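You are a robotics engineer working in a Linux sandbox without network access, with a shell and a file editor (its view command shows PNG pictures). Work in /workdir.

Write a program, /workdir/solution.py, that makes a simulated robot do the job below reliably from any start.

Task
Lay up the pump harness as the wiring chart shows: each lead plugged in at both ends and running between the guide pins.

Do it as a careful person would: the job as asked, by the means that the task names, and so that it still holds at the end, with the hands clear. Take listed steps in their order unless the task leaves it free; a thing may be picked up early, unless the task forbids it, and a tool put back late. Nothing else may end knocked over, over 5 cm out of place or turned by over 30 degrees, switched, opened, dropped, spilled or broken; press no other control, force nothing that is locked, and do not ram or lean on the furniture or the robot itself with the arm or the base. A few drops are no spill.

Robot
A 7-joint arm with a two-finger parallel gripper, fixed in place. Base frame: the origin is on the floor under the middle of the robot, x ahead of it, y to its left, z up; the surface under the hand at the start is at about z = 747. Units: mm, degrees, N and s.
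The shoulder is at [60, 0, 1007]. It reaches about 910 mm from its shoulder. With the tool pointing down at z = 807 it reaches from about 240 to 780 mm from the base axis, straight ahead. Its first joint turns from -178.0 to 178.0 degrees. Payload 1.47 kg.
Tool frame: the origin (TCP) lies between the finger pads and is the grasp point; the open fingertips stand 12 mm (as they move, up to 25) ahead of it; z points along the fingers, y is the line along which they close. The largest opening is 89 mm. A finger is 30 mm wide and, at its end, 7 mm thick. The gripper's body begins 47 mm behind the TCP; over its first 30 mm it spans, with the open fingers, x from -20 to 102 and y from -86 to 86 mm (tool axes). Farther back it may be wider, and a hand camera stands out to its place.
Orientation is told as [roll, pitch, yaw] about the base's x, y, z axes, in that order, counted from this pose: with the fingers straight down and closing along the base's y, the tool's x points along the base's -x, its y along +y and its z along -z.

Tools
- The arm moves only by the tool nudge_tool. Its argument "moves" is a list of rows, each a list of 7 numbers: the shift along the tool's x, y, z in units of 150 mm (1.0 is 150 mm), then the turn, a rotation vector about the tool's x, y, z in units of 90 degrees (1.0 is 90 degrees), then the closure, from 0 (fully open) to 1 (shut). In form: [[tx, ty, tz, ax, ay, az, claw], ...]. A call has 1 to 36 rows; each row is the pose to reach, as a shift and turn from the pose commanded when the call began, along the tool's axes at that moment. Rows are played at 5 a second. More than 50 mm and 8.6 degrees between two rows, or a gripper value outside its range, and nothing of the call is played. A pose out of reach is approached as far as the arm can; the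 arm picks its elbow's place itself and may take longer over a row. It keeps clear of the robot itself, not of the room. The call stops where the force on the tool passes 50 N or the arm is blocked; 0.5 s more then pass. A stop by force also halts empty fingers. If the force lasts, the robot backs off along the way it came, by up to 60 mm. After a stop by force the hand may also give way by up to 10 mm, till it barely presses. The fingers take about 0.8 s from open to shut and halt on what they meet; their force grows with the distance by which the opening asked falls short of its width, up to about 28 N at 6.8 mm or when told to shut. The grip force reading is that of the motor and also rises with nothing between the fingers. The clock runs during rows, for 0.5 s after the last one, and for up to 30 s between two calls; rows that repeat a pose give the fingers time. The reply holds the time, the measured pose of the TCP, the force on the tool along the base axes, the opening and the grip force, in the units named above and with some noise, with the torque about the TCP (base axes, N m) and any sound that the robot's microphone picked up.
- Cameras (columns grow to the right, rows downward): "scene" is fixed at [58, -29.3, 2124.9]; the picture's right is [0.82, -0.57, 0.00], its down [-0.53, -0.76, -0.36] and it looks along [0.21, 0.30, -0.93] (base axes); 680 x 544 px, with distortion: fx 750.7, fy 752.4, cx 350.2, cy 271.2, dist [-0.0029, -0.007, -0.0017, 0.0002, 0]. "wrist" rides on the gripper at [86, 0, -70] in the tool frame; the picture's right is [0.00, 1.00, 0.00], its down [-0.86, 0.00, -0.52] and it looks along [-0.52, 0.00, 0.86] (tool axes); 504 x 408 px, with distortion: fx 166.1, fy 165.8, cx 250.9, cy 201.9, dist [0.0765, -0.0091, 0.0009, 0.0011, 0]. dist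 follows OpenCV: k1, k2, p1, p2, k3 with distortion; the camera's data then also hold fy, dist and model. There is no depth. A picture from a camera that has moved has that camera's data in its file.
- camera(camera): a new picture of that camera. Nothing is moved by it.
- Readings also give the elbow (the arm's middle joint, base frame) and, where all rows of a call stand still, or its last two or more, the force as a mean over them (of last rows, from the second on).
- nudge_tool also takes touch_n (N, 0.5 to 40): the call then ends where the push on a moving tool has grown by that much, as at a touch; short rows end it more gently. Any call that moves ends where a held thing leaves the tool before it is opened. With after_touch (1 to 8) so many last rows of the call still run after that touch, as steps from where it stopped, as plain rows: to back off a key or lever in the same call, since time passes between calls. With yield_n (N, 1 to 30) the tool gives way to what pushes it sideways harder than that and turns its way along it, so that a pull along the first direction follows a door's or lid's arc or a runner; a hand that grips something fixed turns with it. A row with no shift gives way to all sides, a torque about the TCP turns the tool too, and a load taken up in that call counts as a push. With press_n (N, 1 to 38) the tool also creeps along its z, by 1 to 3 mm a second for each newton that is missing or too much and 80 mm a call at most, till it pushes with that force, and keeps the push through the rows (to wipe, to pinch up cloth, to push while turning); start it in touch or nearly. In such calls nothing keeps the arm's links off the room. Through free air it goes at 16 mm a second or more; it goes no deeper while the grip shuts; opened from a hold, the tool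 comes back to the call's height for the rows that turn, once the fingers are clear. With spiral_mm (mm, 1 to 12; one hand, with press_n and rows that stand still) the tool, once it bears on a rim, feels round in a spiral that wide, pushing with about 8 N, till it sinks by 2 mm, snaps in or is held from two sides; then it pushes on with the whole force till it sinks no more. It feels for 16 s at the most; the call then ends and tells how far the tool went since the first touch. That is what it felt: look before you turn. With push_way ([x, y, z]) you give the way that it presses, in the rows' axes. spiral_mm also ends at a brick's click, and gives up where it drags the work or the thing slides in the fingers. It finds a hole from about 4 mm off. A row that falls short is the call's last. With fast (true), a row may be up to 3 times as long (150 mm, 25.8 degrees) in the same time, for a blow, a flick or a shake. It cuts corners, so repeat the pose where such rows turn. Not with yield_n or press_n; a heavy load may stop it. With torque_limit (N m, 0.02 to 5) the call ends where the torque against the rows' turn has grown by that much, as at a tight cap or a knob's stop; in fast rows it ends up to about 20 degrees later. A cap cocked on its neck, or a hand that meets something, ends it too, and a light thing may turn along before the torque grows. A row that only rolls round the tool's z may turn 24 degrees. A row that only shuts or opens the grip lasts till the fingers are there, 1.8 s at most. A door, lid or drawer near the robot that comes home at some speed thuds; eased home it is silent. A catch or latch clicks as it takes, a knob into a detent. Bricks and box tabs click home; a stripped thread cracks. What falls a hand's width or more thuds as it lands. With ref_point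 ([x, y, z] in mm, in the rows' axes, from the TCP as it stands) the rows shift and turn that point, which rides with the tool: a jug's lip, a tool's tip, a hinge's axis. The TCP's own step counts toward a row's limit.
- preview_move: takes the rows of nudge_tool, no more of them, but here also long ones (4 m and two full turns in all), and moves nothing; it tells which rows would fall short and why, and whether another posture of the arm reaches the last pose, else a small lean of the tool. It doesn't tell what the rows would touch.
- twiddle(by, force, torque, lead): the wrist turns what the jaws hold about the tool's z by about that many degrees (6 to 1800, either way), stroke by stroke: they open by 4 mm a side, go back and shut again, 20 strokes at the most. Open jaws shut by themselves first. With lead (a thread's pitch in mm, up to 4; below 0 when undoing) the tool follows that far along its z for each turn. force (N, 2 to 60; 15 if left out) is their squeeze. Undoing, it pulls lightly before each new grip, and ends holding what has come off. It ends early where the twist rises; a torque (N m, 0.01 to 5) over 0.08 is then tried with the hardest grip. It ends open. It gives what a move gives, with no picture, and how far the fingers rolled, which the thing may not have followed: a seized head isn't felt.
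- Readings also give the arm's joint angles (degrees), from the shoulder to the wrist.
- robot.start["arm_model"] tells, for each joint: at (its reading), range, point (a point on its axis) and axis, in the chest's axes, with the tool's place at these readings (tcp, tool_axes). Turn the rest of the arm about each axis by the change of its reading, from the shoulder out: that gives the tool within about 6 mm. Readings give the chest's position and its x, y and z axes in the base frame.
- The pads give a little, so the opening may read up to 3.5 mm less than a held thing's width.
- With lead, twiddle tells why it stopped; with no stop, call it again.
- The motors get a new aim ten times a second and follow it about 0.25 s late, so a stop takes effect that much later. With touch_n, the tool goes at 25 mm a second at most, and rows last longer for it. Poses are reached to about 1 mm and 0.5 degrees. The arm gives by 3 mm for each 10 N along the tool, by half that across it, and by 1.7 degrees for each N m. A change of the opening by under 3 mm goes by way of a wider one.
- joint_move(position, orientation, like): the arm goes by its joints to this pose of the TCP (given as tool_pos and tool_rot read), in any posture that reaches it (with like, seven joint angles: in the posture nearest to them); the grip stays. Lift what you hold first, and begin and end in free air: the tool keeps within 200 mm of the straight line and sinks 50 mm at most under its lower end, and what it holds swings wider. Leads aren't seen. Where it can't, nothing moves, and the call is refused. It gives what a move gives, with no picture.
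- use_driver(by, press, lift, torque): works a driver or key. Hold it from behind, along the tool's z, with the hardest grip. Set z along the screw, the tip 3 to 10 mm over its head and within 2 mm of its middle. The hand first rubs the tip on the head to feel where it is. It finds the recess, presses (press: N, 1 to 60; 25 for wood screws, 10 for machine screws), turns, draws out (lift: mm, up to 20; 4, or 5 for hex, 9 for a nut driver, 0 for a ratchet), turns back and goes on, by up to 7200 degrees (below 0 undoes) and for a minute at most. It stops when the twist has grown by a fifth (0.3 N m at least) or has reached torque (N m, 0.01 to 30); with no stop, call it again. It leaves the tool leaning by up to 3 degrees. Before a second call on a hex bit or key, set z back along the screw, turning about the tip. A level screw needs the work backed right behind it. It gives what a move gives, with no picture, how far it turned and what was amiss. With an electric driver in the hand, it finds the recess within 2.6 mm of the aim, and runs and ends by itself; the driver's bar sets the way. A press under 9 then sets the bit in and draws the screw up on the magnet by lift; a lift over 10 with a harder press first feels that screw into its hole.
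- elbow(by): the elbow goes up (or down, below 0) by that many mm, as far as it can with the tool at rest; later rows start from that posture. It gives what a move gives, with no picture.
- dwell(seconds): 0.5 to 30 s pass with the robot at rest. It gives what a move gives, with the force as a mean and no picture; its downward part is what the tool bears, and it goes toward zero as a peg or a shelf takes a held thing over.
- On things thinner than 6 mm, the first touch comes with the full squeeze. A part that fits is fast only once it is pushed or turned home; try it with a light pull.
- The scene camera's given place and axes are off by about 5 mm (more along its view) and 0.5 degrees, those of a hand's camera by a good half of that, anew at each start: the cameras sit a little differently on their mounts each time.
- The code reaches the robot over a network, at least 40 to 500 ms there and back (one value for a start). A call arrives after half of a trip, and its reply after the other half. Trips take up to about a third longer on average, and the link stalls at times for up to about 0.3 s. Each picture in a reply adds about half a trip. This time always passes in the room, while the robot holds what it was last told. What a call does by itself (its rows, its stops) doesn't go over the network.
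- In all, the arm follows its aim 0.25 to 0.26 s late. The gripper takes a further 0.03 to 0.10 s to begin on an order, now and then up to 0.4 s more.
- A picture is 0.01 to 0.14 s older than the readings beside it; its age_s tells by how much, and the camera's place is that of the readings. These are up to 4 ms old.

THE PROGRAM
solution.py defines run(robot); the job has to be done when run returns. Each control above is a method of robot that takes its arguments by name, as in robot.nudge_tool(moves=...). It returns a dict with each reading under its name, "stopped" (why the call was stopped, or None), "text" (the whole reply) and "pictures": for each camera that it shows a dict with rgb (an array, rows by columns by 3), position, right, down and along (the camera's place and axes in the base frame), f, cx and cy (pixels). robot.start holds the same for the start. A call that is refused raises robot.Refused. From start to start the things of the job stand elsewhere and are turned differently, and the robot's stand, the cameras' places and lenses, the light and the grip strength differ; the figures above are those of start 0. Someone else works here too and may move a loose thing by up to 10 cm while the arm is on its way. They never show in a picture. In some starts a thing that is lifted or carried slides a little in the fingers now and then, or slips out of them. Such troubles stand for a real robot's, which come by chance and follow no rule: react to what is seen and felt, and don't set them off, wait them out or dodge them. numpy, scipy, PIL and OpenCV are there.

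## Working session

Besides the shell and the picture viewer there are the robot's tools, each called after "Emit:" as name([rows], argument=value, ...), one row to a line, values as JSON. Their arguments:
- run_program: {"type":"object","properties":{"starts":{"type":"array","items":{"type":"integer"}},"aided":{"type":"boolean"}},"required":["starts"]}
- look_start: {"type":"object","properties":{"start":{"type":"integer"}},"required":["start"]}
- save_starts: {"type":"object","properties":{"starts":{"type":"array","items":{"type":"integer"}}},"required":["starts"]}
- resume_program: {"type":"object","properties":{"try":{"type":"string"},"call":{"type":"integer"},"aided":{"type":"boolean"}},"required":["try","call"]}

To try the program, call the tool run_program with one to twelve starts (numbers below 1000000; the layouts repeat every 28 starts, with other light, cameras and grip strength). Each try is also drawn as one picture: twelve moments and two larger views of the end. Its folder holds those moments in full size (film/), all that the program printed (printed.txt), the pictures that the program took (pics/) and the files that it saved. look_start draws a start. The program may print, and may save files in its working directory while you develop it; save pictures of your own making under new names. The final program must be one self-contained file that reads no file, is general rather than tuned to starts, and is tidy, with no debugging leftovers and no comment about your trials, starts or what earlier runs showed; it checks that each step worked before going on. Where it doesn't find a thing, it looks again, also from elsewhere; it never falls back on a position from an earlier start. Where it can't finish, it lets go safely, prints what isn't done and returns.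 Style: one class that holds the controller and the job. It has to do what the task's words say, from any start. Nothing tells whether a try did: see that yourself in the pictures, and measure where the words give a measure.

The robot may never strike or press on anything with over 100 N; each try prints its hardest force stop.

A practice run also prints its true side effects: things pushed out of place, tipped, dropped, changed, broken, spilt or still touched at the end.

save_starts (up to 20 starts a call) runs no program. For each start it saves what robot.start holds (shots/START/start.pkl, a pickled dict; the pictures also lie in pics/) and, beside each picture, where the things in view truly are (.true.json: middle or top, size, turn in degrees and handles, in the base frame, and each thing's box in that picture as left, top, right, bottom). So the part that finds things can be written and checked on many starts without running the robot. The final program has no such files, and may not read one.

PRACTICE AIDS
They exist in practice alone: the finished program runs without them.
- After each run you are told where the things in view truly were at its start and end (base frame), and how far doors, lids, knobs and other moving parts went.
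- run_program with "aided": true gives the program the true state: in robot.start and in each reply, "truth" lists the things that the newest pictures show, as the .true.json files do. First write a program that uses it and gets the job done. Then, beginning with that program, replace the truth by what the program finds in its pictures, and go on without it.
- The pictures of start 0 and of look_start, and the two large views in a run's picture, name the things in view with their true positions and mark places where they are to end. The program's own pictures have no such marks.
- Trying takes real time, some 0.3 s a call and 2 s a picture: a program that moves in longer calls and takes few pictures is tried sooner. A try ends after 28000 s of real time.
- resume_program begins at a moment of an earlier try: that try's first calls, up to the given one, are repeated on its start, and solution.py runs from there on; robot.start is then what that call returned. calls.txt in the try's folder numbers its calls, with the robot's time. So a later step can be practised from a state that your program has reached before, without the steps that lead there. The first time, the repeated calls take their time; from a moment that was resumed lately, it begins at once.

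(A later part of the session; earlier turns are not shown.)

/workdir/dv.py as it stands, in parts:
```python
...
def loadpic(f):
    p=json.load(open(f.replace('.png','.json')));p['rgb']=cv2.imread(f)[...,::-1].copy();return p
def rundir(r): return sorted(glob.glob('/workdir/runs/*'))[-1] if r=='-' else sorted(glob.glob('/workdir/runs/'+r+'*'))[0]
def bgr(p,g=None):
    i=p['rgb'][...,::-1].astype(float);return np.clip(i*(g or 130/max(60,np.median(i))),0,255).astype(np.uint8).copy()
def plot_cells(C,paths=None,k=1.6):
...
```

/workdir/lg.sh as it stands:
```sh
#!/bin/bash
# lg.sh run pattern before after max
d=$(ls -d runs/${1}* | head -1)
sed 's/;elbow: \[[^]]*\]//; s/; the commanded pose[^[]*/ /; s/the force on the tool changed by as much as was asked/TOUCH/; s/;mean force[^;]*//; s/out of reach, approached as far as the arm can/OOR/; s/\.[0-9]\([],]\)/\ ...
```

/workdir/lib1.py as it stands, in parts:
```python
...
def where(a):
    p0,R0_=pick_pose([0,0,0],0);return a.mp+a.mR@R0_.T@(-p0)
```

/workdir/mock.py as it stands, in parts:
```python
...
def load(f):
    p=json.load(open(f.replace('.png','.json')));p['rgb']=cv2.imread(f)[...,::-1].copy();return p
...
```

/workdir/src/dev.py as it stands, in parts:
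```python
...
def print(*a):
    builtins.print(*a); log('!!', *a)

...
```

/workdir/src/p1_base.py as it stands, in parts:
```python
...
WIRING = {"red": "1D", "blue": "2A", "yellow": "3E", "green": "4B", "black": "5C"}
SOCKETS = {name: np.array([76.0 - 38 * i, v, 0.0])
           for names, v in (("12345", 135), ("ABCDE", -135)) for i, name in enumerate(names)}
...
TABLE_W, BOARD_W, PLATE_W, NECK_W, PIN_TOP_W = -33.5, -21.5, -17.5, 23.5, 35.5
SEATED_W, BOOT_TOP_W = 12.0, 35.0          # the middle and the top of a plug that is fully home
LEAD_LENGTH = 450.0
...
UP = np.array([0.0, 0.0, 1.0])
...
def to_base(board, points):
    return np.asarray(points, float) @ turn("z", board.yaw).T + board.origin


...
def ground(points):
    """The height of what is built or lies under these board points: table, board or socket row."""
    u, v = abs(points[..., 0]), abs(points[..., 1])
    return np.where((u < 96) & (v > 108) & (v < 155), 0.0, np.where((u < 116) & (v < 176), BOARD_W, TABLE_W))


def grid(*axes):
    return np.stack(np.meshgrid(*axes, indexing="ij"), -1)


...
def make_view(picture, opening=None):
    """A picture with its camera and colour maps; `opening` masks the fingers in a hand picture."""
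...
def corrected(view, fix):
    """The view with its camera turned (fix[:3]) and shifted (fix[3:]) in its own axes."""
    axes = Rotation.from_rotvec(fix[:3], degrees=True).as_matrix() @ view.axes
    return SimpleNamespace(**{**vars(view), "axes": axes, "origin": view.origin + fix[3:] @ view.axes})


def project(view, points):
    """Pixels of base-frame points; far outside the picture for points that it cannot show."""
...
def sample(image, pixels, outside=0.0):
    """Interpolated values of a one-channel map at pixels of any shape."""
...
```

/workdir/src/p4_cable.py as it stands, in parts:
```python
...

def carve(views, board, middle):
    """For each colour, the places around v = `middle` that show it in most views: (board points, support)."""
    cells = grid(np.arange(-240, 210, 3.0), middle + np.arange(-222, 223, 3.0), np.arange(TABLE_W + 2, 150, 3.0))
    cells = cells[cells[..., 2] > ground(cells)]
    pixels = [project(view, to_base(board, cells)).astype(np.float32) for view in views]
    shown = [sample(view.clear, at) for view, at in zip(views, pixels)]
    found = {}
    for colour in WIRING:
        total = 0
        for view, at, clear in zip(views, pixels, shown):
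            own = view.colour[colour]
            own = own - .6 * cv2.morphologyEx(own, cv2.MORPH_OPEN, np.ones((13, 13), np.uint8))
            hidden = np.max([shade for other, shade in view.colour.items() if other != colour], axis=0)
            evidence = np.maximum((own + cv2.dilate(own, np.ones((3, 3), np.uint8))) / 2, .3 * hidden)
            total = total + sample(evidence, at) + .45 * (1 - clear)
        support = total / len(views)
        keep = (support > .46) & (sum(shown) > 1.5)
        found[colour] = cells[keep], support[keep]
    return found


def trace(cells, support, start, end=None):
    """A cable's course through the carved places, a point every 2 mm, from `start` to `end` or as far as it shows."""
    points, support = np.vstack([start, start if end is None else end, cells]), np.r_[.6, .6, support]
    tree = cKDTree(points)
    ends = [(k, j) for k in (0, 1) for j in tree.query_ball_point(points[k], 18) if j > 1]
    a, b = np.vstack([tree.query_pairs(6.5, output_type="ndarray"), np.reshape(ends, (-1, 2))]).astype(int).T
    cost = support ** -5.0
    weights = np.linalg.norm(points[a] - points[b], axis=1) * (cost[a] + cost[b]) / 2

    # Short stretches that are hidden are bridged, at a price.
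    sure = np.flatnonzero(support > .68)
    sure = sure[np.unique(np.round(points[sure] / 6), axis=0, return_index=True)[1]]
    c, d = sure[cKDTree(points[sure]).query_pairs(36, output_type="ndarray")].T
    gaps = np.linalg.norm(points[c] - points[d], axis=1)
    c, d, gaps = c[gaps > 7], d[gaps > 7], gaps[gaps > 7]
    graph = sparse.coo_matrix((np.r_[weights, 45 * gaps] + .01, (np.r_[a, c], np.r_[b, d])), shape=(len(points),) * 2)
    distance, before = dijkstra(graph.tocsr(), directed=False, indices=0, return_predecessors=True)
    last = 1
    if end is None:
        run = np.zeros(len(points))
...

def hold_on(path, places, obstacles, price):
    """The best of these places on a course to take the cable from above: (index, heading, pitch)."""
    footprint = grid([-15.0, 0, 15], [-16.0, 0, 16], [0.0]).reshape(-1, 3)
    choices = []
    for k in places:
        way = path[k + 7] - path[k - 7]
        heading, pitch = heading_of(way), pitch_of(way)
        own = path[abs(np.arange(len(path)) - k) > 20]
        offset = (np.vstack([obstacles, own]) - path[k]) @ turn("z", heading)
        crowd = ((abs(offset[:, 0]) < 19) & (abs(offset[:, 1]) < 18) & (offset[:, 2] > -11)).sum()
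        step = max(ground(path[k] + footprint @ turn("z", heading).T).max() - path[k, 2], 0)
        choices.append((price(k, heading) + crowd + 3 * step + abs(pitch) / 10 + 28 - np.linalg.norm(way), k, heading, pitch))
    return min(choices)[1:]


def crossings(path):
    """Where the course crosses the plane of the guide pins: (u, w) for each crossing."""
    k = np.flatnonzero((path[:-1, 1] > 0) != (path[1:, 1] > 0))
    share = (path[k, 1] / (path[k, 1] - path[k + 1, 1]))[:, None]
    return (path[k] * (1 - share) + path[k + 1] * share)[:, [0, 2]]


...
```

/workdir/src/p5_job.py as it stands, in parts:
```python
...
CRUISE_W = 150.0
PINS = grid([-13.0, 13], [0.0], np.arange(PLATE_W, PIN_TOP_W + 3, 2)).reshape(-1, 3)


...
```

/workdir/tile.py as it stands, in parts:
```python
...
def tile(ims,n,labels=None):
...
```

View /workdir/v/a.png

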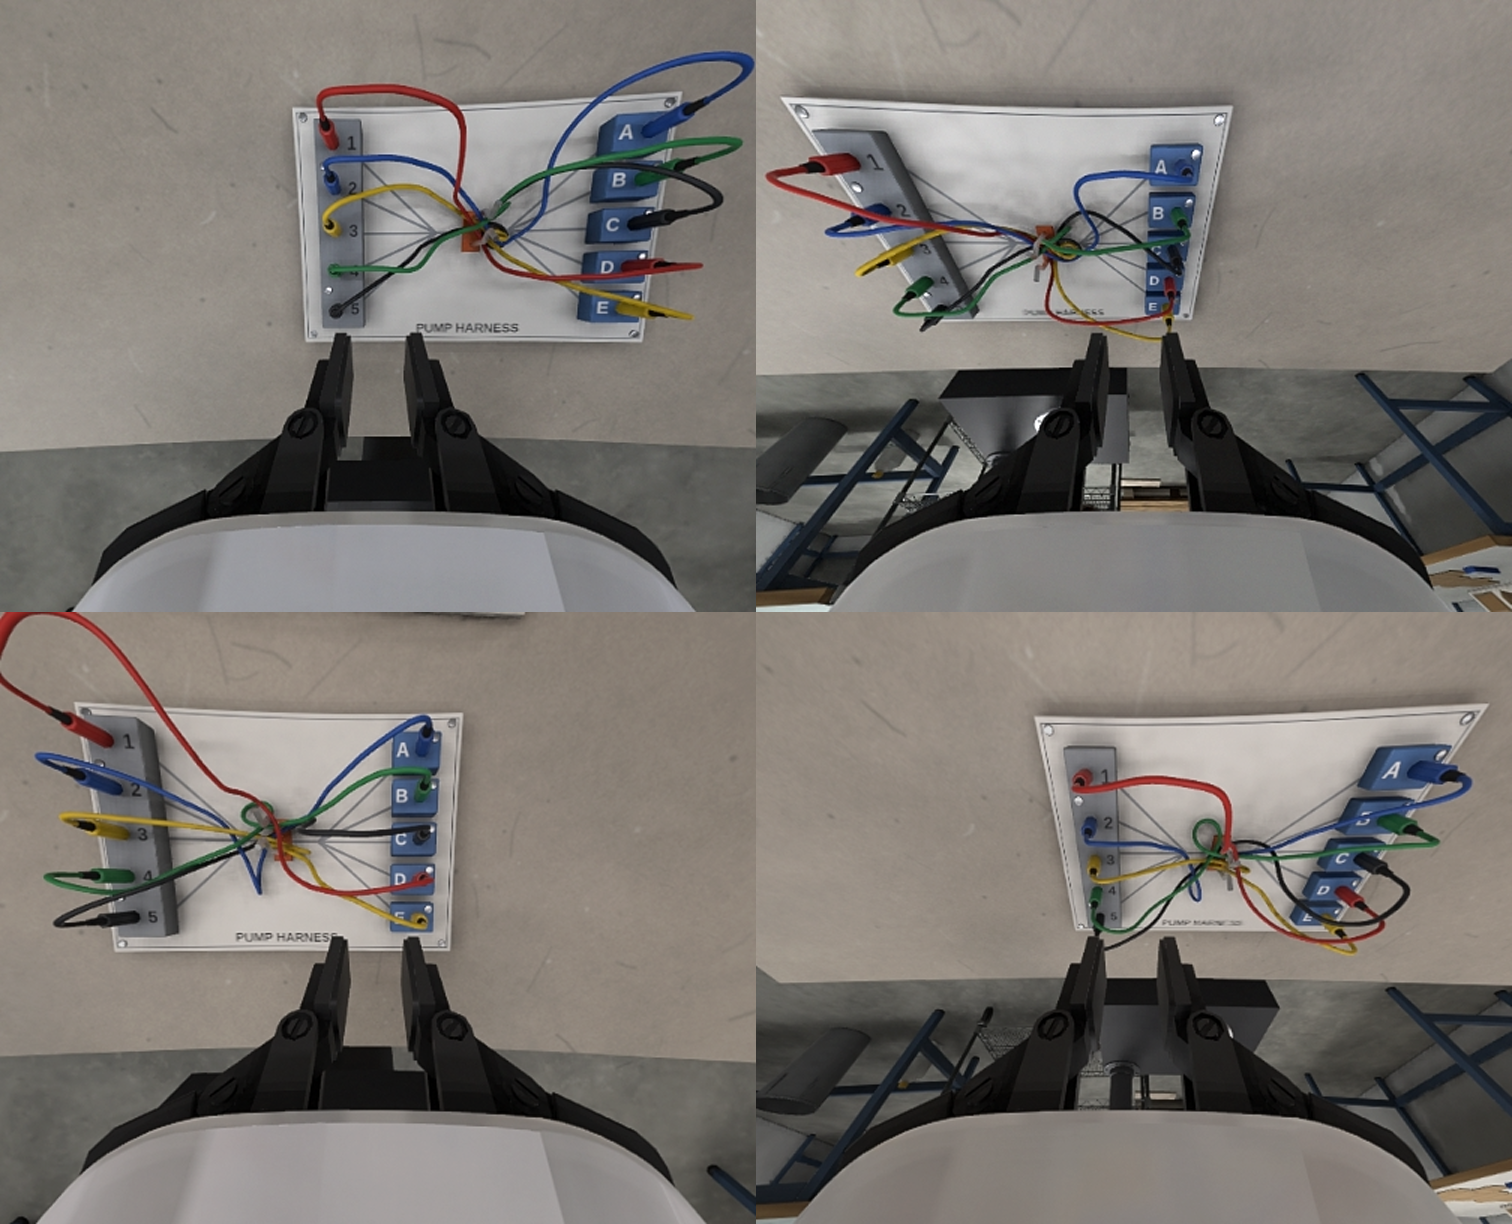

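```bash
cd /workdir && W=190 ./lg.sh 019_start1 '.' | sed 's/;F: \[[^]]*\]//' | head -75; echo; grep -n '!!' runs/019_start18/log.txt | head -20
```

```text
  . 1 2s 2  P: [339 195 1110];op: 25.8 [55 -27 -15 118 -7 88 -138]
  . 2 3s 2  P: [338 195 1125];op: 25.8 [55 -26 -15 115 -6 91 -138]
  . 3 7s joint 0  P: [228 283 1109];op: 25.8 [56 -28 2 120 1 88 13]
  . 4 10s 10  P: [290 421 906];op: 25.8 [51 -5 11 141 -14 24 29]
  . 6 13s 10  P: [205 495 853];op: 25.8 [55 9 19 133 -45 21 69]
  . 8 19s 23  P: [155 556 820];op: 25.8 [95 71 13 49 -60 116 138]
  . 10 23s 15  P: [191 601 848];op: 25.8 [75 60 27 50 -43 99 142]
  . 12 29s 23  P: [349 353 852];op: 25.8 [35 -2 14 151 -13 6 17]
  . 14 35s 23  P: [488 288 816];op: 25.8 [44 54 -46 99 86 111 -152]
  . 16 37s elbow 0  P: [488 288 816];op: 25.8;OOR: row 1 [23 44 -17 100 70 94 -149]
  . 17 41s 15  P: [477 336 851];op: 25.8 [43 28 -18 102 41 69 -130]
namespace(origin=array([335.59370009 477.15202744 773.87222931]) yaw=44.94303779200859) [ 0.15 -0.41 -0.04  2.63 -0.86  2.6 ]
  . 19 47s 21  P: [423 239 933];op: 25.8 [45 -12 -12 139 0 41 -12]
  . 21 50s 7  P: [523 142 934];op: 25.8 [38 -2 -23 128 8 44 -35]
OVER Counter() {'red': 100 'blue': np.float64(0.9985090545745434) 'yellow': 100 'green': 100 'black': 100.0}
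  . 23 56s 20  P: [99 568 934];op: 25.8 [69 16 21 106 -18 52 55]
  . 25 59s 7  P: [1 666 933];op: 25.8 [84 38 21 74 -25 65 65]
OVER Counter({('red' 'green'): 22 ('green' 'red'): 15}) {'red': np.float64(1.016789381201249) 'blue': np.float64(0.9985090545745434) 'yellow': 100 'green': np.float64(3.498042845379536) 'bla
LEAD black
  . 27 63s 7  P: [100 566 935];op: 25.8 [68 15 22 107 -18 52 55]
  . 29 66s 7  P: [0 666 934];op: 25.8 [83 38 22 74 -26 66 65]
PLUG black fit 0.59 at [-154.  177.  -29.] h -28 p -3 ERR along -1.3 side -1.0 z -0.7 head -0 tilt 90
PLUG black fit 0.58 at [-133.  216.  -28.] h -29 p -3 ERR along -0.2 side -0.7 z -0.3 head -1 tilt 90
  . 31 70s 12  P: [55 599 862];op: 25.8 [70 35 23 88 -4 62 74]
  . 33 72s 4  P: [100 537 850];op: 25.8 [62 25 23 106 -1 55 68]
PLUG black fit 0.93 at [-133.  217.  -28.] h -27 p 0 ERR along -0.5 side 0.4 z 0.4 head 1 tilt 90
PLUG black fit 0.96 at [-132.  217.  -27.] h -27 p 6 ERR along -0.3 side 0.3 z 1.2 head 1 tilt 90
  . 35 74s 2  P: [100 537 850];op: 18.2 [62 25 23 105 -1 55 68]
  . 36 76s 3  P: [99 539 815];op: 18.2 [63 29 23 106 -2 51 66]
  . 37 78s 10 {'touch_n': 5.0} P: [96 541 768];op: 18.2 [64 34 21 106 -4 46 67]
  . 38 80s 2  P: [96 541 769];op: 12.1 [64 34 22 106 -4 46 66]
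  . 39 82s 6  P: [96 540 869];op: 12.1 [62 24 24 104 0 58 66]
  . 40 88s 26  P: [136 551 850];op: 12.1 [104 88 -3 20 -57 129 123]
  . 41 90s 15 {'touch_n': 5.0} P: [138 548 821];op: 12.1;OOR: row 7 (row 7: the arm is stretched; short by 6.0 mm and 0.0 degrees) [108 89 -20 24 -40 123 124]
  . 43 93s 5  P: [138 549 836];op: 12.1 [108 90 -24 21 -38 125 121]
  . 44 94s 12 {'touch_n': 5.0} P: [138 548 823];op: 12.1;OOR: row 4 (row 4: the arm is stretched; short by 6.0 mm and 0.0 degrees) [108 91 -27 21 -34 124 122]
  . 46 97s 5  P: [138 548 834];op: 12.1 [109 91 -32 20 -30 124 119]
!! black: the plug did not snap into socket 5
  . 47 104s 31  P: [98 589 812];op: 12.1 [91 39 -8 86 13 63 32]
  . 48 108s 12 {'touch_n': 4} P: [115 608 769];op: 12.1;stopped in row 12: TOUCH [88 47 -8 80 13 62 31]
  . 49 109s 2  P: [115 608 769];op: 17.9 [88 47 -8 80 13 62 31]
  . 50 111s 6  P: [115 608 839];op: 17.9 [88 41 -8 78 12 70 32]
  . 51 112s 2  P: [115 608 839];op: 26.2 [88 42 -8 78 12 70 32]
  . 52 115s 10  P: [98 564 931];op: 26.2 [98 14 -10 108 -8 50 48]
  . 54 118s 7  P: [-0 663 932];op: 26.2 [105 36 -9 76 -5 62 54]
PLUG black fit 0.85 at [-80. 241. -25.] h -10 p -4 ERR along -3.4 side 0.3 z 1.7 head -0 tilt 91
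PLUG black fit 0.75 at [-125.  206.  -27.] h 18 p 13 ERR along 0.1 side 0.4 z 0.5 head 4 tilt 90
  . 56 122s 10  P: [56 638 863];op: 26.2 [90 45 -4 68 11 73 48]
  . 58 124s 4  P: [116 597 853];op: 26.2 [87 37 -7 83 12 68 41]
PLUG black fit 0.97 at [-78. 240. -28.] h -8 p 0 ERR along -2.0 side -0.3 z -0.6 head 2 tilt 91
PLUG black fit 0.97 at [-78. 240. -27.] h -7 p 5 ERR along -1.9 side -0.2 z -0.6 head 3 tilt 91
  . 60 126s 2  P: [116 597 853];op: 18.1 [87 37 -7 83 12 68 41]
  . 61 128s 3  P: [118 597 813];op: 18.1 [86 40 -6 84 12 63 38]
  . 62 130s 9 {'touch_n': 5.0} P: [118 596 768];op: 18.1 [86 44 -5 85 12 58 38]
  . 63 132s 2  P: [118 596 768];op: 13.2 [86 44 -5 86 12 58 38]
  . 64 134s 6  P: [119 596 869];op: 13.2 [86 36 -5 82 10 70 40]
  . 65 140s 28  P: [139 549 849];op: 13.2 [111 84 -29 32 -32 120 122]
  . 66 143s 15 {'touch_n': 5.0} P: [138 548 822];op: 13.2;OOR: row 7 (row 7: the arm is stretched; short by 6.0 mm and 0.0 degrees) [114 93 -56 26 -8 119 116]
  . 68 145s 5  P: [139 549 836];op: 13.2 [116 91 -56 30 -9 118 115]
  . 69 146s 12 {'touch_n': 5.0} P: [138 548 825];op: 13.2;OOR: row 3 (row 3: the arm is stretched; short by 6.0 mm and 0.0 degrees) [112 95 -56 21 -8 122 116]
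  . 71 149s 6  P: [139 550 836];op: 13.2 [113 93 -55 24 -9 121 115]
!! black: the plug did not snap into socket 5
  . 72 150s elbow 0  P: [139 550 836];op: 13.2;OOR: row 1 [113 93 -56 24 -9 121 115]
  . 73 157s 31  P: [159 621 813];op: 13.2 [93 50 -23 70 24 72 23]
  . 74 160s 12 {'touch_n': 4} P: [177 644 768];op: 13.2;stopped in row 12: TOUCH [89 60 -20 59 24 73 22]
  . 75 162s 2  P: [177 644 768];op: 17.6 [89 60 -20 59 24 73 22]
  . 76 164s 6  P: [176 643 838];op: 17.6 [88 55 -21 57 22 80 24]
  . 77 165s 2  P: [176 643 837];op: 26.3 [88 55 -21 57 22 80 24]
  . 78 168s 10  P: [98 566 933];op: 26.3 [117 16 -31 107 0 50 42]
  . 80 171s 7  P: [-0 664 933];op: 26.3 [116 38 -26 75 7 63 48]
PLUG black fit 0.92 at [-47. 192. -25.] h 3 p -3 ERR along -0.2 side 0.5 z 2.5 head -1 tilt 90
PLUG black fit 0.81 at [-111.  210.  -28.] h -0 p 3 ERR along -0.5 side -0.1 z 0.2 head 2 tilt 90
  . 82 174s 9  P: [49 587 861];op: 26.3 [104 36 -21 85 20 70 32]
  . 84 177s 4  P: [117 553 852];op: 26.3 [100 31 -22 95 19 66 26]
PLUG black fit 0.96 at [-111.  210.  -28.] h -2 p 0 ERR along -0.3 side 0.1 z 0.4 head 0 tilt 90

49:!! green: the arm was stopped (out of reach)
54:!! the arm was stopped (out of reach)
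55:!! home  laid []
```

```bash
cd /workdir && W=230 ./lg.sh 019_start18 '.' | sed 's/;F: \[[^]]*\]//' | tail -28; echo; W=250 ./lg.sh 019_start1 'OOR.*(self|itself|joint)' 2 1 6 | sed 's/;F: \[[^]]*\]//'
```

```text
  . 20 47s elbow 0  P: [490 222 818];op: 25.5;OOR: row 1 [167 -43 -162 103 48 81 -143]
  . 21 51s 15  P: [475 272 849];op: 25.5 [157 -33 -129 110 4 59 -112]
namespace(origin=array([335.25735394 407.08163099 773.43824093]) yaw=44.996957154903164) [ 0.06 -0.8  -0.14  2.39  1.83  4.24]
  . 23 54s elbow 0  P: [475 272 849];op: 25.5;OOR: row 1 [172 -26 -146 110 16 61 -121]
  . 24 59s 21  P: [424 169 929];op: 25.5 [140 34 -122 142 44 55 -55]
  . 26 61s elbow 0  P: [424 169 929];op: 25.5;OOR: row 1 [156 25 -136 144 32 48 -45]
  . 27 64s 7  P: [522 71 936];op: 25.5 [140 6 -135 130 16 46 -50]
OVER Counter({('blue' 'yellow'): 16}) {'red': 100 'blue': np.float64(2.217488252678783) 'yellow': np.float64(3.0870854287500156) 'green': 100 'black': 100.0}
  . 29 67s elbow 0  P: [522 71 936];op: 25.5;OOR: row 1 [140 6 -135 130 16 46 -50]
  . 30 74s 20  P: [98 494 931];op: 25.5 [152 102 -120 117 89 111 -7]
  . 32 76s elbow 0  P: [98 494 931];op: 25.5;OOR: row 1 [162 79 -107 118 73 88 -4]
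  . 33 79s 7  P: [0 596 933];op: 25.5 [153 84 -107 92 81 95 14]
OVER Counter({('red' 'black'): 27}) {'red': np.float64(2.1393531656704767) 'blue': np.float64(2.217488252678783) 'yellow': np.float64(3.0870854287500156) 'green': np.float64(1.4902938897108884) 'black': np.float64(3.68741249699114
LEAD green
  . 35 82s elbow 0  P: [0 595 933];op: 25.5;OOR: row 1 [153 83 -106 92 79 94 14]
  . 36 85s 7  P: [99 496 931];op: 25.5 [161 83 -109 118 76 91 -5]
  . 38 87s elbow 0  P: [99 497 931];op: 25.5;OOR: row 1 [162 81 -108 118 74 89 -4]
  . 39 90s 7  P: [-1 594 931];op: 25.5 [153 86 -108 92 82 97 13]
PLUG green fit 0.99 at [ -6. 466. -27.] h -25 p -5 ERR along -1.1 side 1.2 z 0.3 head 3 tilt 90
PLUG green fit 0.98 at [-27. 427. -27.] h -27 p -5 ERR along -0.8 side 1.3 z 0.3 head 1 tilt 90
  . 41 92s elbow 0  P: [-1 594 931];op: 25.5;OOR: row 1 [154 81 -104 92 78 92 14]
  . 42 94s 10  P: [4 607 948];op: 25.5;OOR: row 3 (row 3: the arm would meet the robot's body; short by 14.0 mm and 6.0 degrees) [140 98 -126 86 101 116 18]
!! green: the arm was stopped (out of reach)
  . 44 97s 2  P: [4 607 948];op: 25.5 [140 98 -126 86 101 116 18]
  . 45 98s 2  P: [4 607 948];op: 25.5 [140 98 -126 86 101 116 18]
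  . 46 101s 14  P: [147 406 1045];op: 25.5;OOR: row 8 (row 8: the arm would meet the robot's body; short by 7.0 mm and 0.0 degrees) [138 91 -136 112 73 129 -23]
!! the arm was stopped (out of reach)
!! home  laid []
```

```bash
cd /workdir && W=200 ./lg.sh 019_start18 '.' | sed 's/;F: \[[^]]*\]//' | head -14; echo; grep -c . runs/019_start1/log.txt;  W=250 ./lg.sh 019_start1 'OOR.*(meet|joint)' 3 1 3 | sed 's/;F: \[[^]]*\]//'; cat runs/019_start1/printed.txt | head -20; grep -n "joint" runs/019_start18/calls.txt | head -3
```

```text
  . 1 2s 2  P: [239 325 1008];op: 25.5 [61 -20 0 130 0 70 -119]
  . 2 4s 5  P: [240 325 1125];op: 25.5 [60 -20 0 110 0 89 -119]
  . 3 8s joint 0  P: [370 112 1110];op: 25.5 [20 -28 0 120 0 88 0]
  . 6 11s joint 0  P: [240 276 1109];op: 25.5 [55 -28 2 120 1 88 13]
  . 7 14s 9  P: [283 370 905];op: 25.5 [49 -14 11 150 -9 22 25]
  . 9 18s 9  P: [208 431 854];op: 25.5 [40 -1 30 146 -40 16 63]
  . 11 24s 23  P: [143 559 818];op: 25.5 [91 75 28 45 -72 122 139]
  . 13 29s 15  P: [189 558 848];op: 25.5 [59 53 46 72 -53 98 152]
  . 15 32s elbow 0  P: [189 558 848];op: 25.5;OOR: row 1 [74 46 19 73 -34 88 144]
  . 16 37s 23  P: [348 289 853];op: 25.5 [60 -11 -18 160 -16 5 12]
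  . 18 44s 23  P: [489 223 818];op: 25.5 [125 -86 -106 106 -16 66 -100]
  . 20 47s elbow 0  P: [490 222 818];op: 25.5;OOR: row 1 [167 -43 -162 103 48 81 -143]
  . 21 51s 15  P: [475 272 849];op: 25.5 [157 -33 -129 110 4 59 -112]
namespace(origin=array([335.25735394 407.08163099 773.43824093]) yaw=44.996957154903164) [ 0.06 -0.8  -0.14  2.39  1.83  4.24]

1105
  . 713 1363s 2  P: [381 178 768];op: 12.0 [153 -15 -123 143 -35 39 -27]
  . 714 1365s 6  P: [381 177 869];op: 12.0 [149 16 -117 141 7 52 -60]
  . 715 1366s elbow 0  P: [381 178 869];op: 12.0;OOR: row 1 [163 11 -130 141 0 51 -55]
  . 716 1369s 36  P: [329 300 980];op: 12.0;OOR: row 12 (row 12: the arm would meet the robot's body; short by 19.0 mm and 6.0 degrees) [172 43 -131 145 45 53 -35]
!! yellow: the arm was stopped (out of reach)
black: the plug did not snap into socket 5
black: the plug did not snap into socket 5
black: the plug did not snap into socket 5
black: the plug did not snap into socket 5
black: the arm was stopped (out of reach)
black: the plug did not snap into socket 5
black: the plug did not snap into socket 5
black: the arm was stopped (out of reach)
the arm was stopped (out of reach)
the arm was stopped (out of reach)
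the arm was stopped (out of reach)
green: the plug slipped from the fingers
green: the fingers met something beside the green plug
green: the arm was stopped (out of reach)
green: the arm was stopped (out of reach)
green: the arm was stopped (out of reach)
green: the arm was stopped (out of reach)
the arm was stopped (out of reach)
the arm was stopped (out of reach)
the arm was stopped (out of reach)
3:3 7.5 s joint_move
6:6 11.2 s joint_move
```

```bash
cd /workdir && grep -c 'pop' runs/*/log.txt 2>/dev/null | grep -v ':0'; grep -h -o 'heard: [a-z ,]*' runs/*/log.txt | sort | uniq -c; cat t7.py; cat pp.py; grep PATHS runs/019_start4/log.txt | sed 's/np.//g' | cut -c1-250 | tail -22
```

```text
     24 heard: snap
      2 heard: thud
      3 heard: thud 
from dv import *
import sys
d=rundir(sys.argv[1])
pk=sorted(glob.glob(d+'/paths*.pkl'))[int(sys.argv[2])]
board,fix,paths,pic=pickle.load(open(pk,'rb'))
fs=[f for f in sorted(glob.glob(d+'/pics/*wrist.png'))[1:]][pic-4:pic]
V=[corrected(make_view(loadpic(f),26),fix) for f in fs]
C=carve(V,board)
ims=[]
col=sys.argv[3]
for f,v in zip(fs,V):
    im=cv2.resize(bgr(loadpic(f)),None,fx=2,fy=2,interpolation=cv2.INTER_CUBIC)
    ims.append(im)
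cv2.imwrite('v/a.png',tile(ims,2))
cv2.imwrite('v/b.png',plot_cells({col:C[col]},paths))
from dv import *
import sys
d=rundir(sys.argv[1]);pk=sorted(glob.glob(d+'/paths*.pkl'))
ims=[];L=[]
for i in map(int,sys.argv[2:]):
    b,fix,paths,pic=pickle.load(open(pk[i],'rb'))
    im=plot_cells({},paths,1.1);ims.append(np.hstack([im[95:395,60:445],im[60:250,566:951].copy() if 0 else np.vstack([im[80:235,566:951],im[340:485,566:951]])]));L.append(str(i))
cv2.imwrite('v/b.png',tile(ims,2,L))
PATHS {'black': (378, [[-21.0, 23.0]], False)}
PATHS {'black': (372, [[-2.0, 21.0]], True)}
PATHS {'blue': (454, [[90.0, -6.0]], False), 'black': (372, [[-3.0, 20.0]], True)}
PATHS {'blue': (452, [[-6.0, 47.0]], False), 'black': (386, [[5.0, 12.0]], True)}
PATHS {'blue': (450, [[-3.0, 21.0]], True), 'black': (390, [[8.0, 3.0]], True)}
PATHS {'blue': (450, [[-3.0, 21.0]], True), 'yellow': (390, [[-25.0, 24.0]], False), 'black': (394, [[8.0, 4.0]], True)}
PATHS {'blue': (450, [[2.0, 26.0]], False), 'yellow': (392, [[-5.0, 17.0]], True), 'black': (400, [[8.0, 4.0]], True)}
PATHS {'blue': (448, [[-3.0, 24.0]], False), 'yellow': (398, [[-8.0, 6.0]], True), 'black': (400, [[9.0, -3.0]], True)}
PATHS {'blue': (450, [[-8.0, 40.0]], False), 'yellow': (398, [[0.0, 13.0]], True), 'black': (386, [[9.0, 0.0]], True)}
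PATHS {'red': (456, [[55.0, 7.0]], False), 'blue': (448, [[-8.0, 39.0]], False), 'yellow': (396, [[3.0, 6.0]], True), 'black': (398, [[7.0, -3.0]], True)}
PATHS {'red': (468, [[52.0, -4.0]], False), 'blue': (444, [[-2.0, 20.0]], True), 'yellow': (396, [[-3.0, -0.0]], True), 'black': (386, [[6.0, 2.0]], True)}
PATHS {'red': (460, [[52.0, -9.0]], False), 'blue': (448, [[-3.0, 18.0]], True), 'yellow': (424, [[-1.0, -2.0]], True), 'black': (394, [[3.0, -10.0]], True)}
PATHS {'red': (464, [[-6.0, 6.0]], True), 'blue': (454, [[2.0, 22.0]], True), 'yellow': (404, [[5.0, 2.0]], True), 'black': (394, [[4.0, -6.0]], True)}
PATHS {'red': (464, [[-6.0, 5.0]], True), 'blue': (456, [[1.0, 18.0]], True), 'yellow': (408, [[5.0, 2.0]], True), 'green': (378, [[3.0, 34.0]], False), 'black': (400, [[5.0, -11.0]], True)}
PATHS {'red': (464, [[-4.0, -1.0]], True), 'blue': (454, [[6.0, 9.0]], True), 'yellow': None, 'green': (378, [[4.0, 14.0]], True), 'black': (398, [[6.0, -2.0]], True)}
PATHS {'red': (460, [[-5.0, -1.0]], True), 'blue': None, 'yellow': None, 'green': (378, [[4.0, 14.0]], True), 'black': (404, [[6.0, 0.0]], True)}
PATHS {'red': (466, [[-4.0, -3.0]], True), 'blue': None, 'yellow': None, 'green': (378, [[4.0, 14.0]], True), 'black': (406, [[5.0, 1.0]], True)}
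PATHS {'red': (458, [[-4.0, -0.0]], True), 'blue': None, 'yellow': None, 'green': (376, [[4.0, 14.0]], True), 'black': (412, [[5.0, 2.0]], True)}
PATHS {'red': (460, [[-4.0, -0.0]], True), 'blue': None, 'yellow': None, 'green': (378, [[4.0, 14.0]], True), 'black': (436, [[4.0, 5.0]], True)}
PATHS {'red': (462, [[-5.0, -1.0]], True), 'blue': (454, [[6.0, 9.0]], True), 'yellow': None, 'green': (376, [[4.0, 14.0]], True), 'black': (426, [[2.0, 1.0]], True)}
PATHS {'red': (460, [[-4.0, -0.0]], True), 'blue': None, 'yellow': None, 'green': (378, [[4.0, 14.0]], True), 'black': (400, [[6.0, -1.0]], True)}
PATHS {'red': (462, [[-4.0, -2.0]], True), 'blue': None, 'yellow': None, 'green': (378, [[4.0, 14.0]], True), 'black': (430, [[-0.0, 6.0]], True)}
```

```bash
cd /workdir && cp -r src src_v2 && python3 - <<'E'
s=open('src/p4_cable.py').read()
a=s.index('def carve(');b=s.index('def hold_on(')
new='''def carve(views, board, middle):
    """For each colour, the places around v = `middle` where no view rules it out: (board points, support)."""
    cells = grid(np.arange(-240, 210, 3.0), middle + np.arange(-222, 223, 3.0), np.arange(TABLE_W + 2, 150, 3.0))
    cells = cells[cells[..., 2] > ground(cells)]
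    spread = np.ones((3, 3), np.uint8)
    evidence = []
    for view in views:
        cover = np.max(list(view.colour.values()), axis=0)
        for x, y in project(view, to_base(board, PINS)):
            cv2.circle(cover, (round(x), round(y)), 2, 1.0, -1)
        doubt = np.maximum(.1 + .35 * cv2.dilate(cover, spread), .6 * (1 - view.clear))
        thin = {colour: view.colour[colour] - .5 * cv2.morphologyEx(view.colour[colour], cv2.MORPH_OPEN, np.ones((13, 13)))
                for colour in WIRING}
        evidence.append({colour: np.maximum((own + cv2.dilate(own, spread)) / 2, doubt) for colour, own in thin.items()})

    def support(maps):
        return np.prod([sample(image, project(view, to_base(board, cells)), .6)
                        for view, image in zip(views, maps)], axis=0) ** (1 / len(views))

    cells = cells[support([np.max(list(maps.values()), axis=0) for maps in evidence]) > .5]
    cells = cells[sum(sample(view.clear, project(view, to_base(board, cells))) for view in views) > 1.5]
    found = {colour: support([maps[colour] for maps in evidence]) for colour in WIRING}
    return {colour: (cells[values > .42], values[values > .42]) for colour, values in found.items()}


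def trace(cells, support, start, end=None):
    """A cable's course through the carved places, a point every 2 mm, from `start` to `end` or as far as it shows."""
    points, support = np.vstack([start, start if end is None else end, cells]), np.r_[.7, .7, support]
    tree = cKDTree(points)
    a, b = tree.query_pairs(5.5, output_type="ndarray").T
    cost = support ** -5.0
    weights = np.linalg.norm(points[a] - points[b], axis=1) * (cost[a] + cost[b]) / 2

    # Stretches that do not show are bridged, at a price.
    sure = np.flatnonzero(support > .68)
    sure = sure[np.unique(np.round(points[sure] / 6), axis=0, return_index=True)[1]]
    c, d = sure[cKDTree(points[sure]).query_pairs(80, output_type="ndarray")].T
    gaps = np.linalg.norm(points[c] - points[d], axis=1)
    c, d, gaps = c[gaps > 6], d[gaps > 6], gaps[gaps > 6]
    graph = sparse.coo_matrix((np.r_[weights, 60 * gaps] + .01, (np.r_[a, c], np.r_[b, d])), shape=(len(points),) * 2)
    distance, before = dijkstra(graph.tocsr(), directed=False, indices=0, return_predecessors=True)
    last = 1
    if end is None:
        run = np.zeros(len(points))
        for k in np.argsort(distance)[1:np.isfinite(distance).sum()]:
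            run[k] = run[before[k]] + np.linalg.norm(points[k] - points[before[k]])
        last = np.argmax(np.where(run < LEAD_LENGTH, 8 * run - distance, -np.inf))
    if last == 0 or not np.isfinite(distance[last]):
        return None
    chain = [last]
    while chain[-1] != 0:
        chain.append(before[chain[-1]])
    path = points[chain[::-1]]
    for k, near in enumerate(tree.query_ball_point(path[1:-1], 5.5)):
        path[k + 1] = np.average(points[near], axis=0, weights=support[near] ** 8)
    run = np.r_[0, np.cumsum(np.linalg.norm(np.diff(path, axis=0), axis=1))]
    if run[-1] < 60:
        return None
    path = np.stack([np.interp(np.arange(0, run[-1], 2), run, path[:, k]) for k in range(3)], -1)
    return ndimage.gaussian_filter1d(path, 2, axis=0, mode="nearest")


'''
open('src/p4_cable.py','w').write(s[:a]+new+s[b:])
s=open('src/p1_base.py').read()
s=s.replace('''HUES =''','''PINS = np.array([(u, 0.0, w) for u in (-13, 13) for w in np.arange(PLATE_W, PIN_TOP_W + 3, 2)])
HUES =''')
open('src/p1_base.py','w').write(s)
s=open('src/p5_job.py').read()
s=s.replace('''PINS = grid([-13.0, 13], [0.0], np.arange(PLATE_W, PIN_TOP_W + 3, 2)).reshape(-1, 3)\n''','')
open('src/p5_job.py','w').write(s)
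E
cat > t11.py <<'E'
"""t11 run idx...: re-trace stored surveys; prints crossings; draws overlay of the last"""
from dv import *
import sys
BG={'red':(0,0,255),'blue':(255,80,0),'yellow':(0,220,220),'green':(0,200,0),'black':(255,255,255)}
d=rundir(sys.argv[1]);pk=sorted(glob.glob(d+'/paths*.pkl'))
import os
N=int(os.environ.get('N',4))
for i in map(int,sys.argv[2:]):
    board,fix,old,pic=pickle.load(open(pk[i],'rb'))[:4]
    fs=sorted(glob.glob(d+'/pics/*wrist.png'))[1:]
    fs=[f for f in sorted(glob.glob(d+'/pics/*.png')) if not os.path.basename(f).startswith('000')][pic-N:pic]
    V=[corrected(make_view(loadpic(f),26),fix) for f in fs]
    t=time.time();C=carve(V,board,0);t1=time.time()
    P={c:trace(*C[c],*(SOCKETS[n]+UP*BOOT_TOP_W for n in WIRING[c])) for c in old}
    print(i,'%.1f %.1f'%(t1-t,time.time()-t1),len(C['red'][0]),{c:None if p is None else (2*len(p),crossings(p).round().astype(int).tolist()) for c,p in P.items()})
ims=[]
for f,v in zip(fs,V):
    k=4;im=cv2.resize(bgr(loadpic(f)),None,fx=k,fy=k,interpolation=cv2.INTER_CUBIC)
    for c,p in P.items():
        if p is not None:
            for x in ((project(v,to_base(board,p))+.5)*k-.5)[::2]: cv2.circle(im,tuple(int(round(a)) for a in x),2,(0,0,0),-1);cv2.circle(im,tuple(int(round(a)) for a in x),1,BG[c],-1)
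    x,y=(project(v,to_base(board,[0,0,10]))*k).astype(int);im=np.pad(im,((400,400),(400,400),(0,0)));ims.append(im[y+200:y+600,x+150:x+650])
cv2.imwrite('v/a.png',tile(ims,2 if N==4 else 3));cv2.imwrite('v/b.png',plot_cells({},P))
E
python3 t11.py 019_start4 2 3 4 9 13 14 15 16 -1; python3 t11.py 019_start9 -8 -6 -4 -2 -1
```

```text
2 0.6 0.1 8768 {'blue': (452, [[90, -6]]), 'black': (372, [[-3, 22]])}
3 0.4 0.1 9519 {'blue': (452, [[-6, 47]]), 'black': (384, [[5, 11]])}
4 0.4 0.1 9627 {'blue': (450, [[-3, 22]]), 'black': (388, [[8, 2]])}
9 0.4 0.1 16174 {'red': (456, [[55, 7]]), 'blue': (448, [[-8, 39]]), 'yellow': (396, [[3, 6]]), 'black': (396, [[9, 3]])}
13 0.4 0.2 18413 {'red': (462, [[-7, 3]]), 'blue': (454, [[1, 18]]), 'yellow': (408, [[6, 4]]), 'green': (376, [[3, 34]]), 'black': (394, [[8, -5]])}
14 0.4 0.2 17174 {'red': (462, [[-5, 1]]), 'blue': (456, [[6, 8]]), 'yellow': (410, [[6, -10]]), 'green': (376, [[4, 14]]), 'black': (398, [[6, -2]])}
15 0.5 0.2 17418 {'red': (458, [[-5, 1]]), 'blue': (464, [[6, 7]]), 'yellow': (412, [[7, -8]]), 'green': (378, [[4, 14]]), 'black': (404, [[5, 0]])}
16 0.4 0.2 17358 {'red': (460, [[-4, 0]]), 'blue': (458, [[6, 8]]), 'yellow': (414, [[7, -8]]), 'green': (378, [[4, 13]]), 'black': (398, [[5, 1]])}
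-1 0.4 0.2 17745 {'red': (456, [[-4, 2]]), 'blue': (456, [[6, 8]]), 'yellow': (414, [[7, -10]]), 'green': (382, [[4, 13]]), 'black': (400, [[6, -2]])}
-8 0.5 0.1 16068 {'red': (458, [[31, 26]]), 'blue': (420, [[4, -2]]), 'yellow': (370, [[-4, -4]]), 'green': (368, [[8, 6]]), 'black': (468, [[4, -10]])}
-6 0.4 0.1 16026 {'red': (458, [[31, 26]]), 'blue': (416, [[4, -5]]), 'yellow': (360, [[-8, 5]]), 'green': (368, [[8, 5]]), 'black': (466, [[4, -9]])}
-4 0.5 0.1 15896 {'red': (460, [[31, 26]]), 'blue': (416, [[5, -10]]), 'yellow': (368, [[-7, 2]]), 'green': (368, [[8, 4]]), 'black': (468, [[4, -10]])}
-2 0.4 0.1 16196 {'red': (460, [[19, 20]]), 'blue': (426, [[4, -2]]), 'yellow': (376, [[-6, -2]]), 'green': (368, [[9, 4]]), 'black': (468, [[4, -7]])}
-1 0.4 0.1 15964 {'red': (460, [[20, 20]]), 'blue': (422, [[4, -1]]), 'yellow': (372, [[-7, 0]]), 'green': (368, [[9, 4]]), 'black': (470, [[3, -7]])}
```

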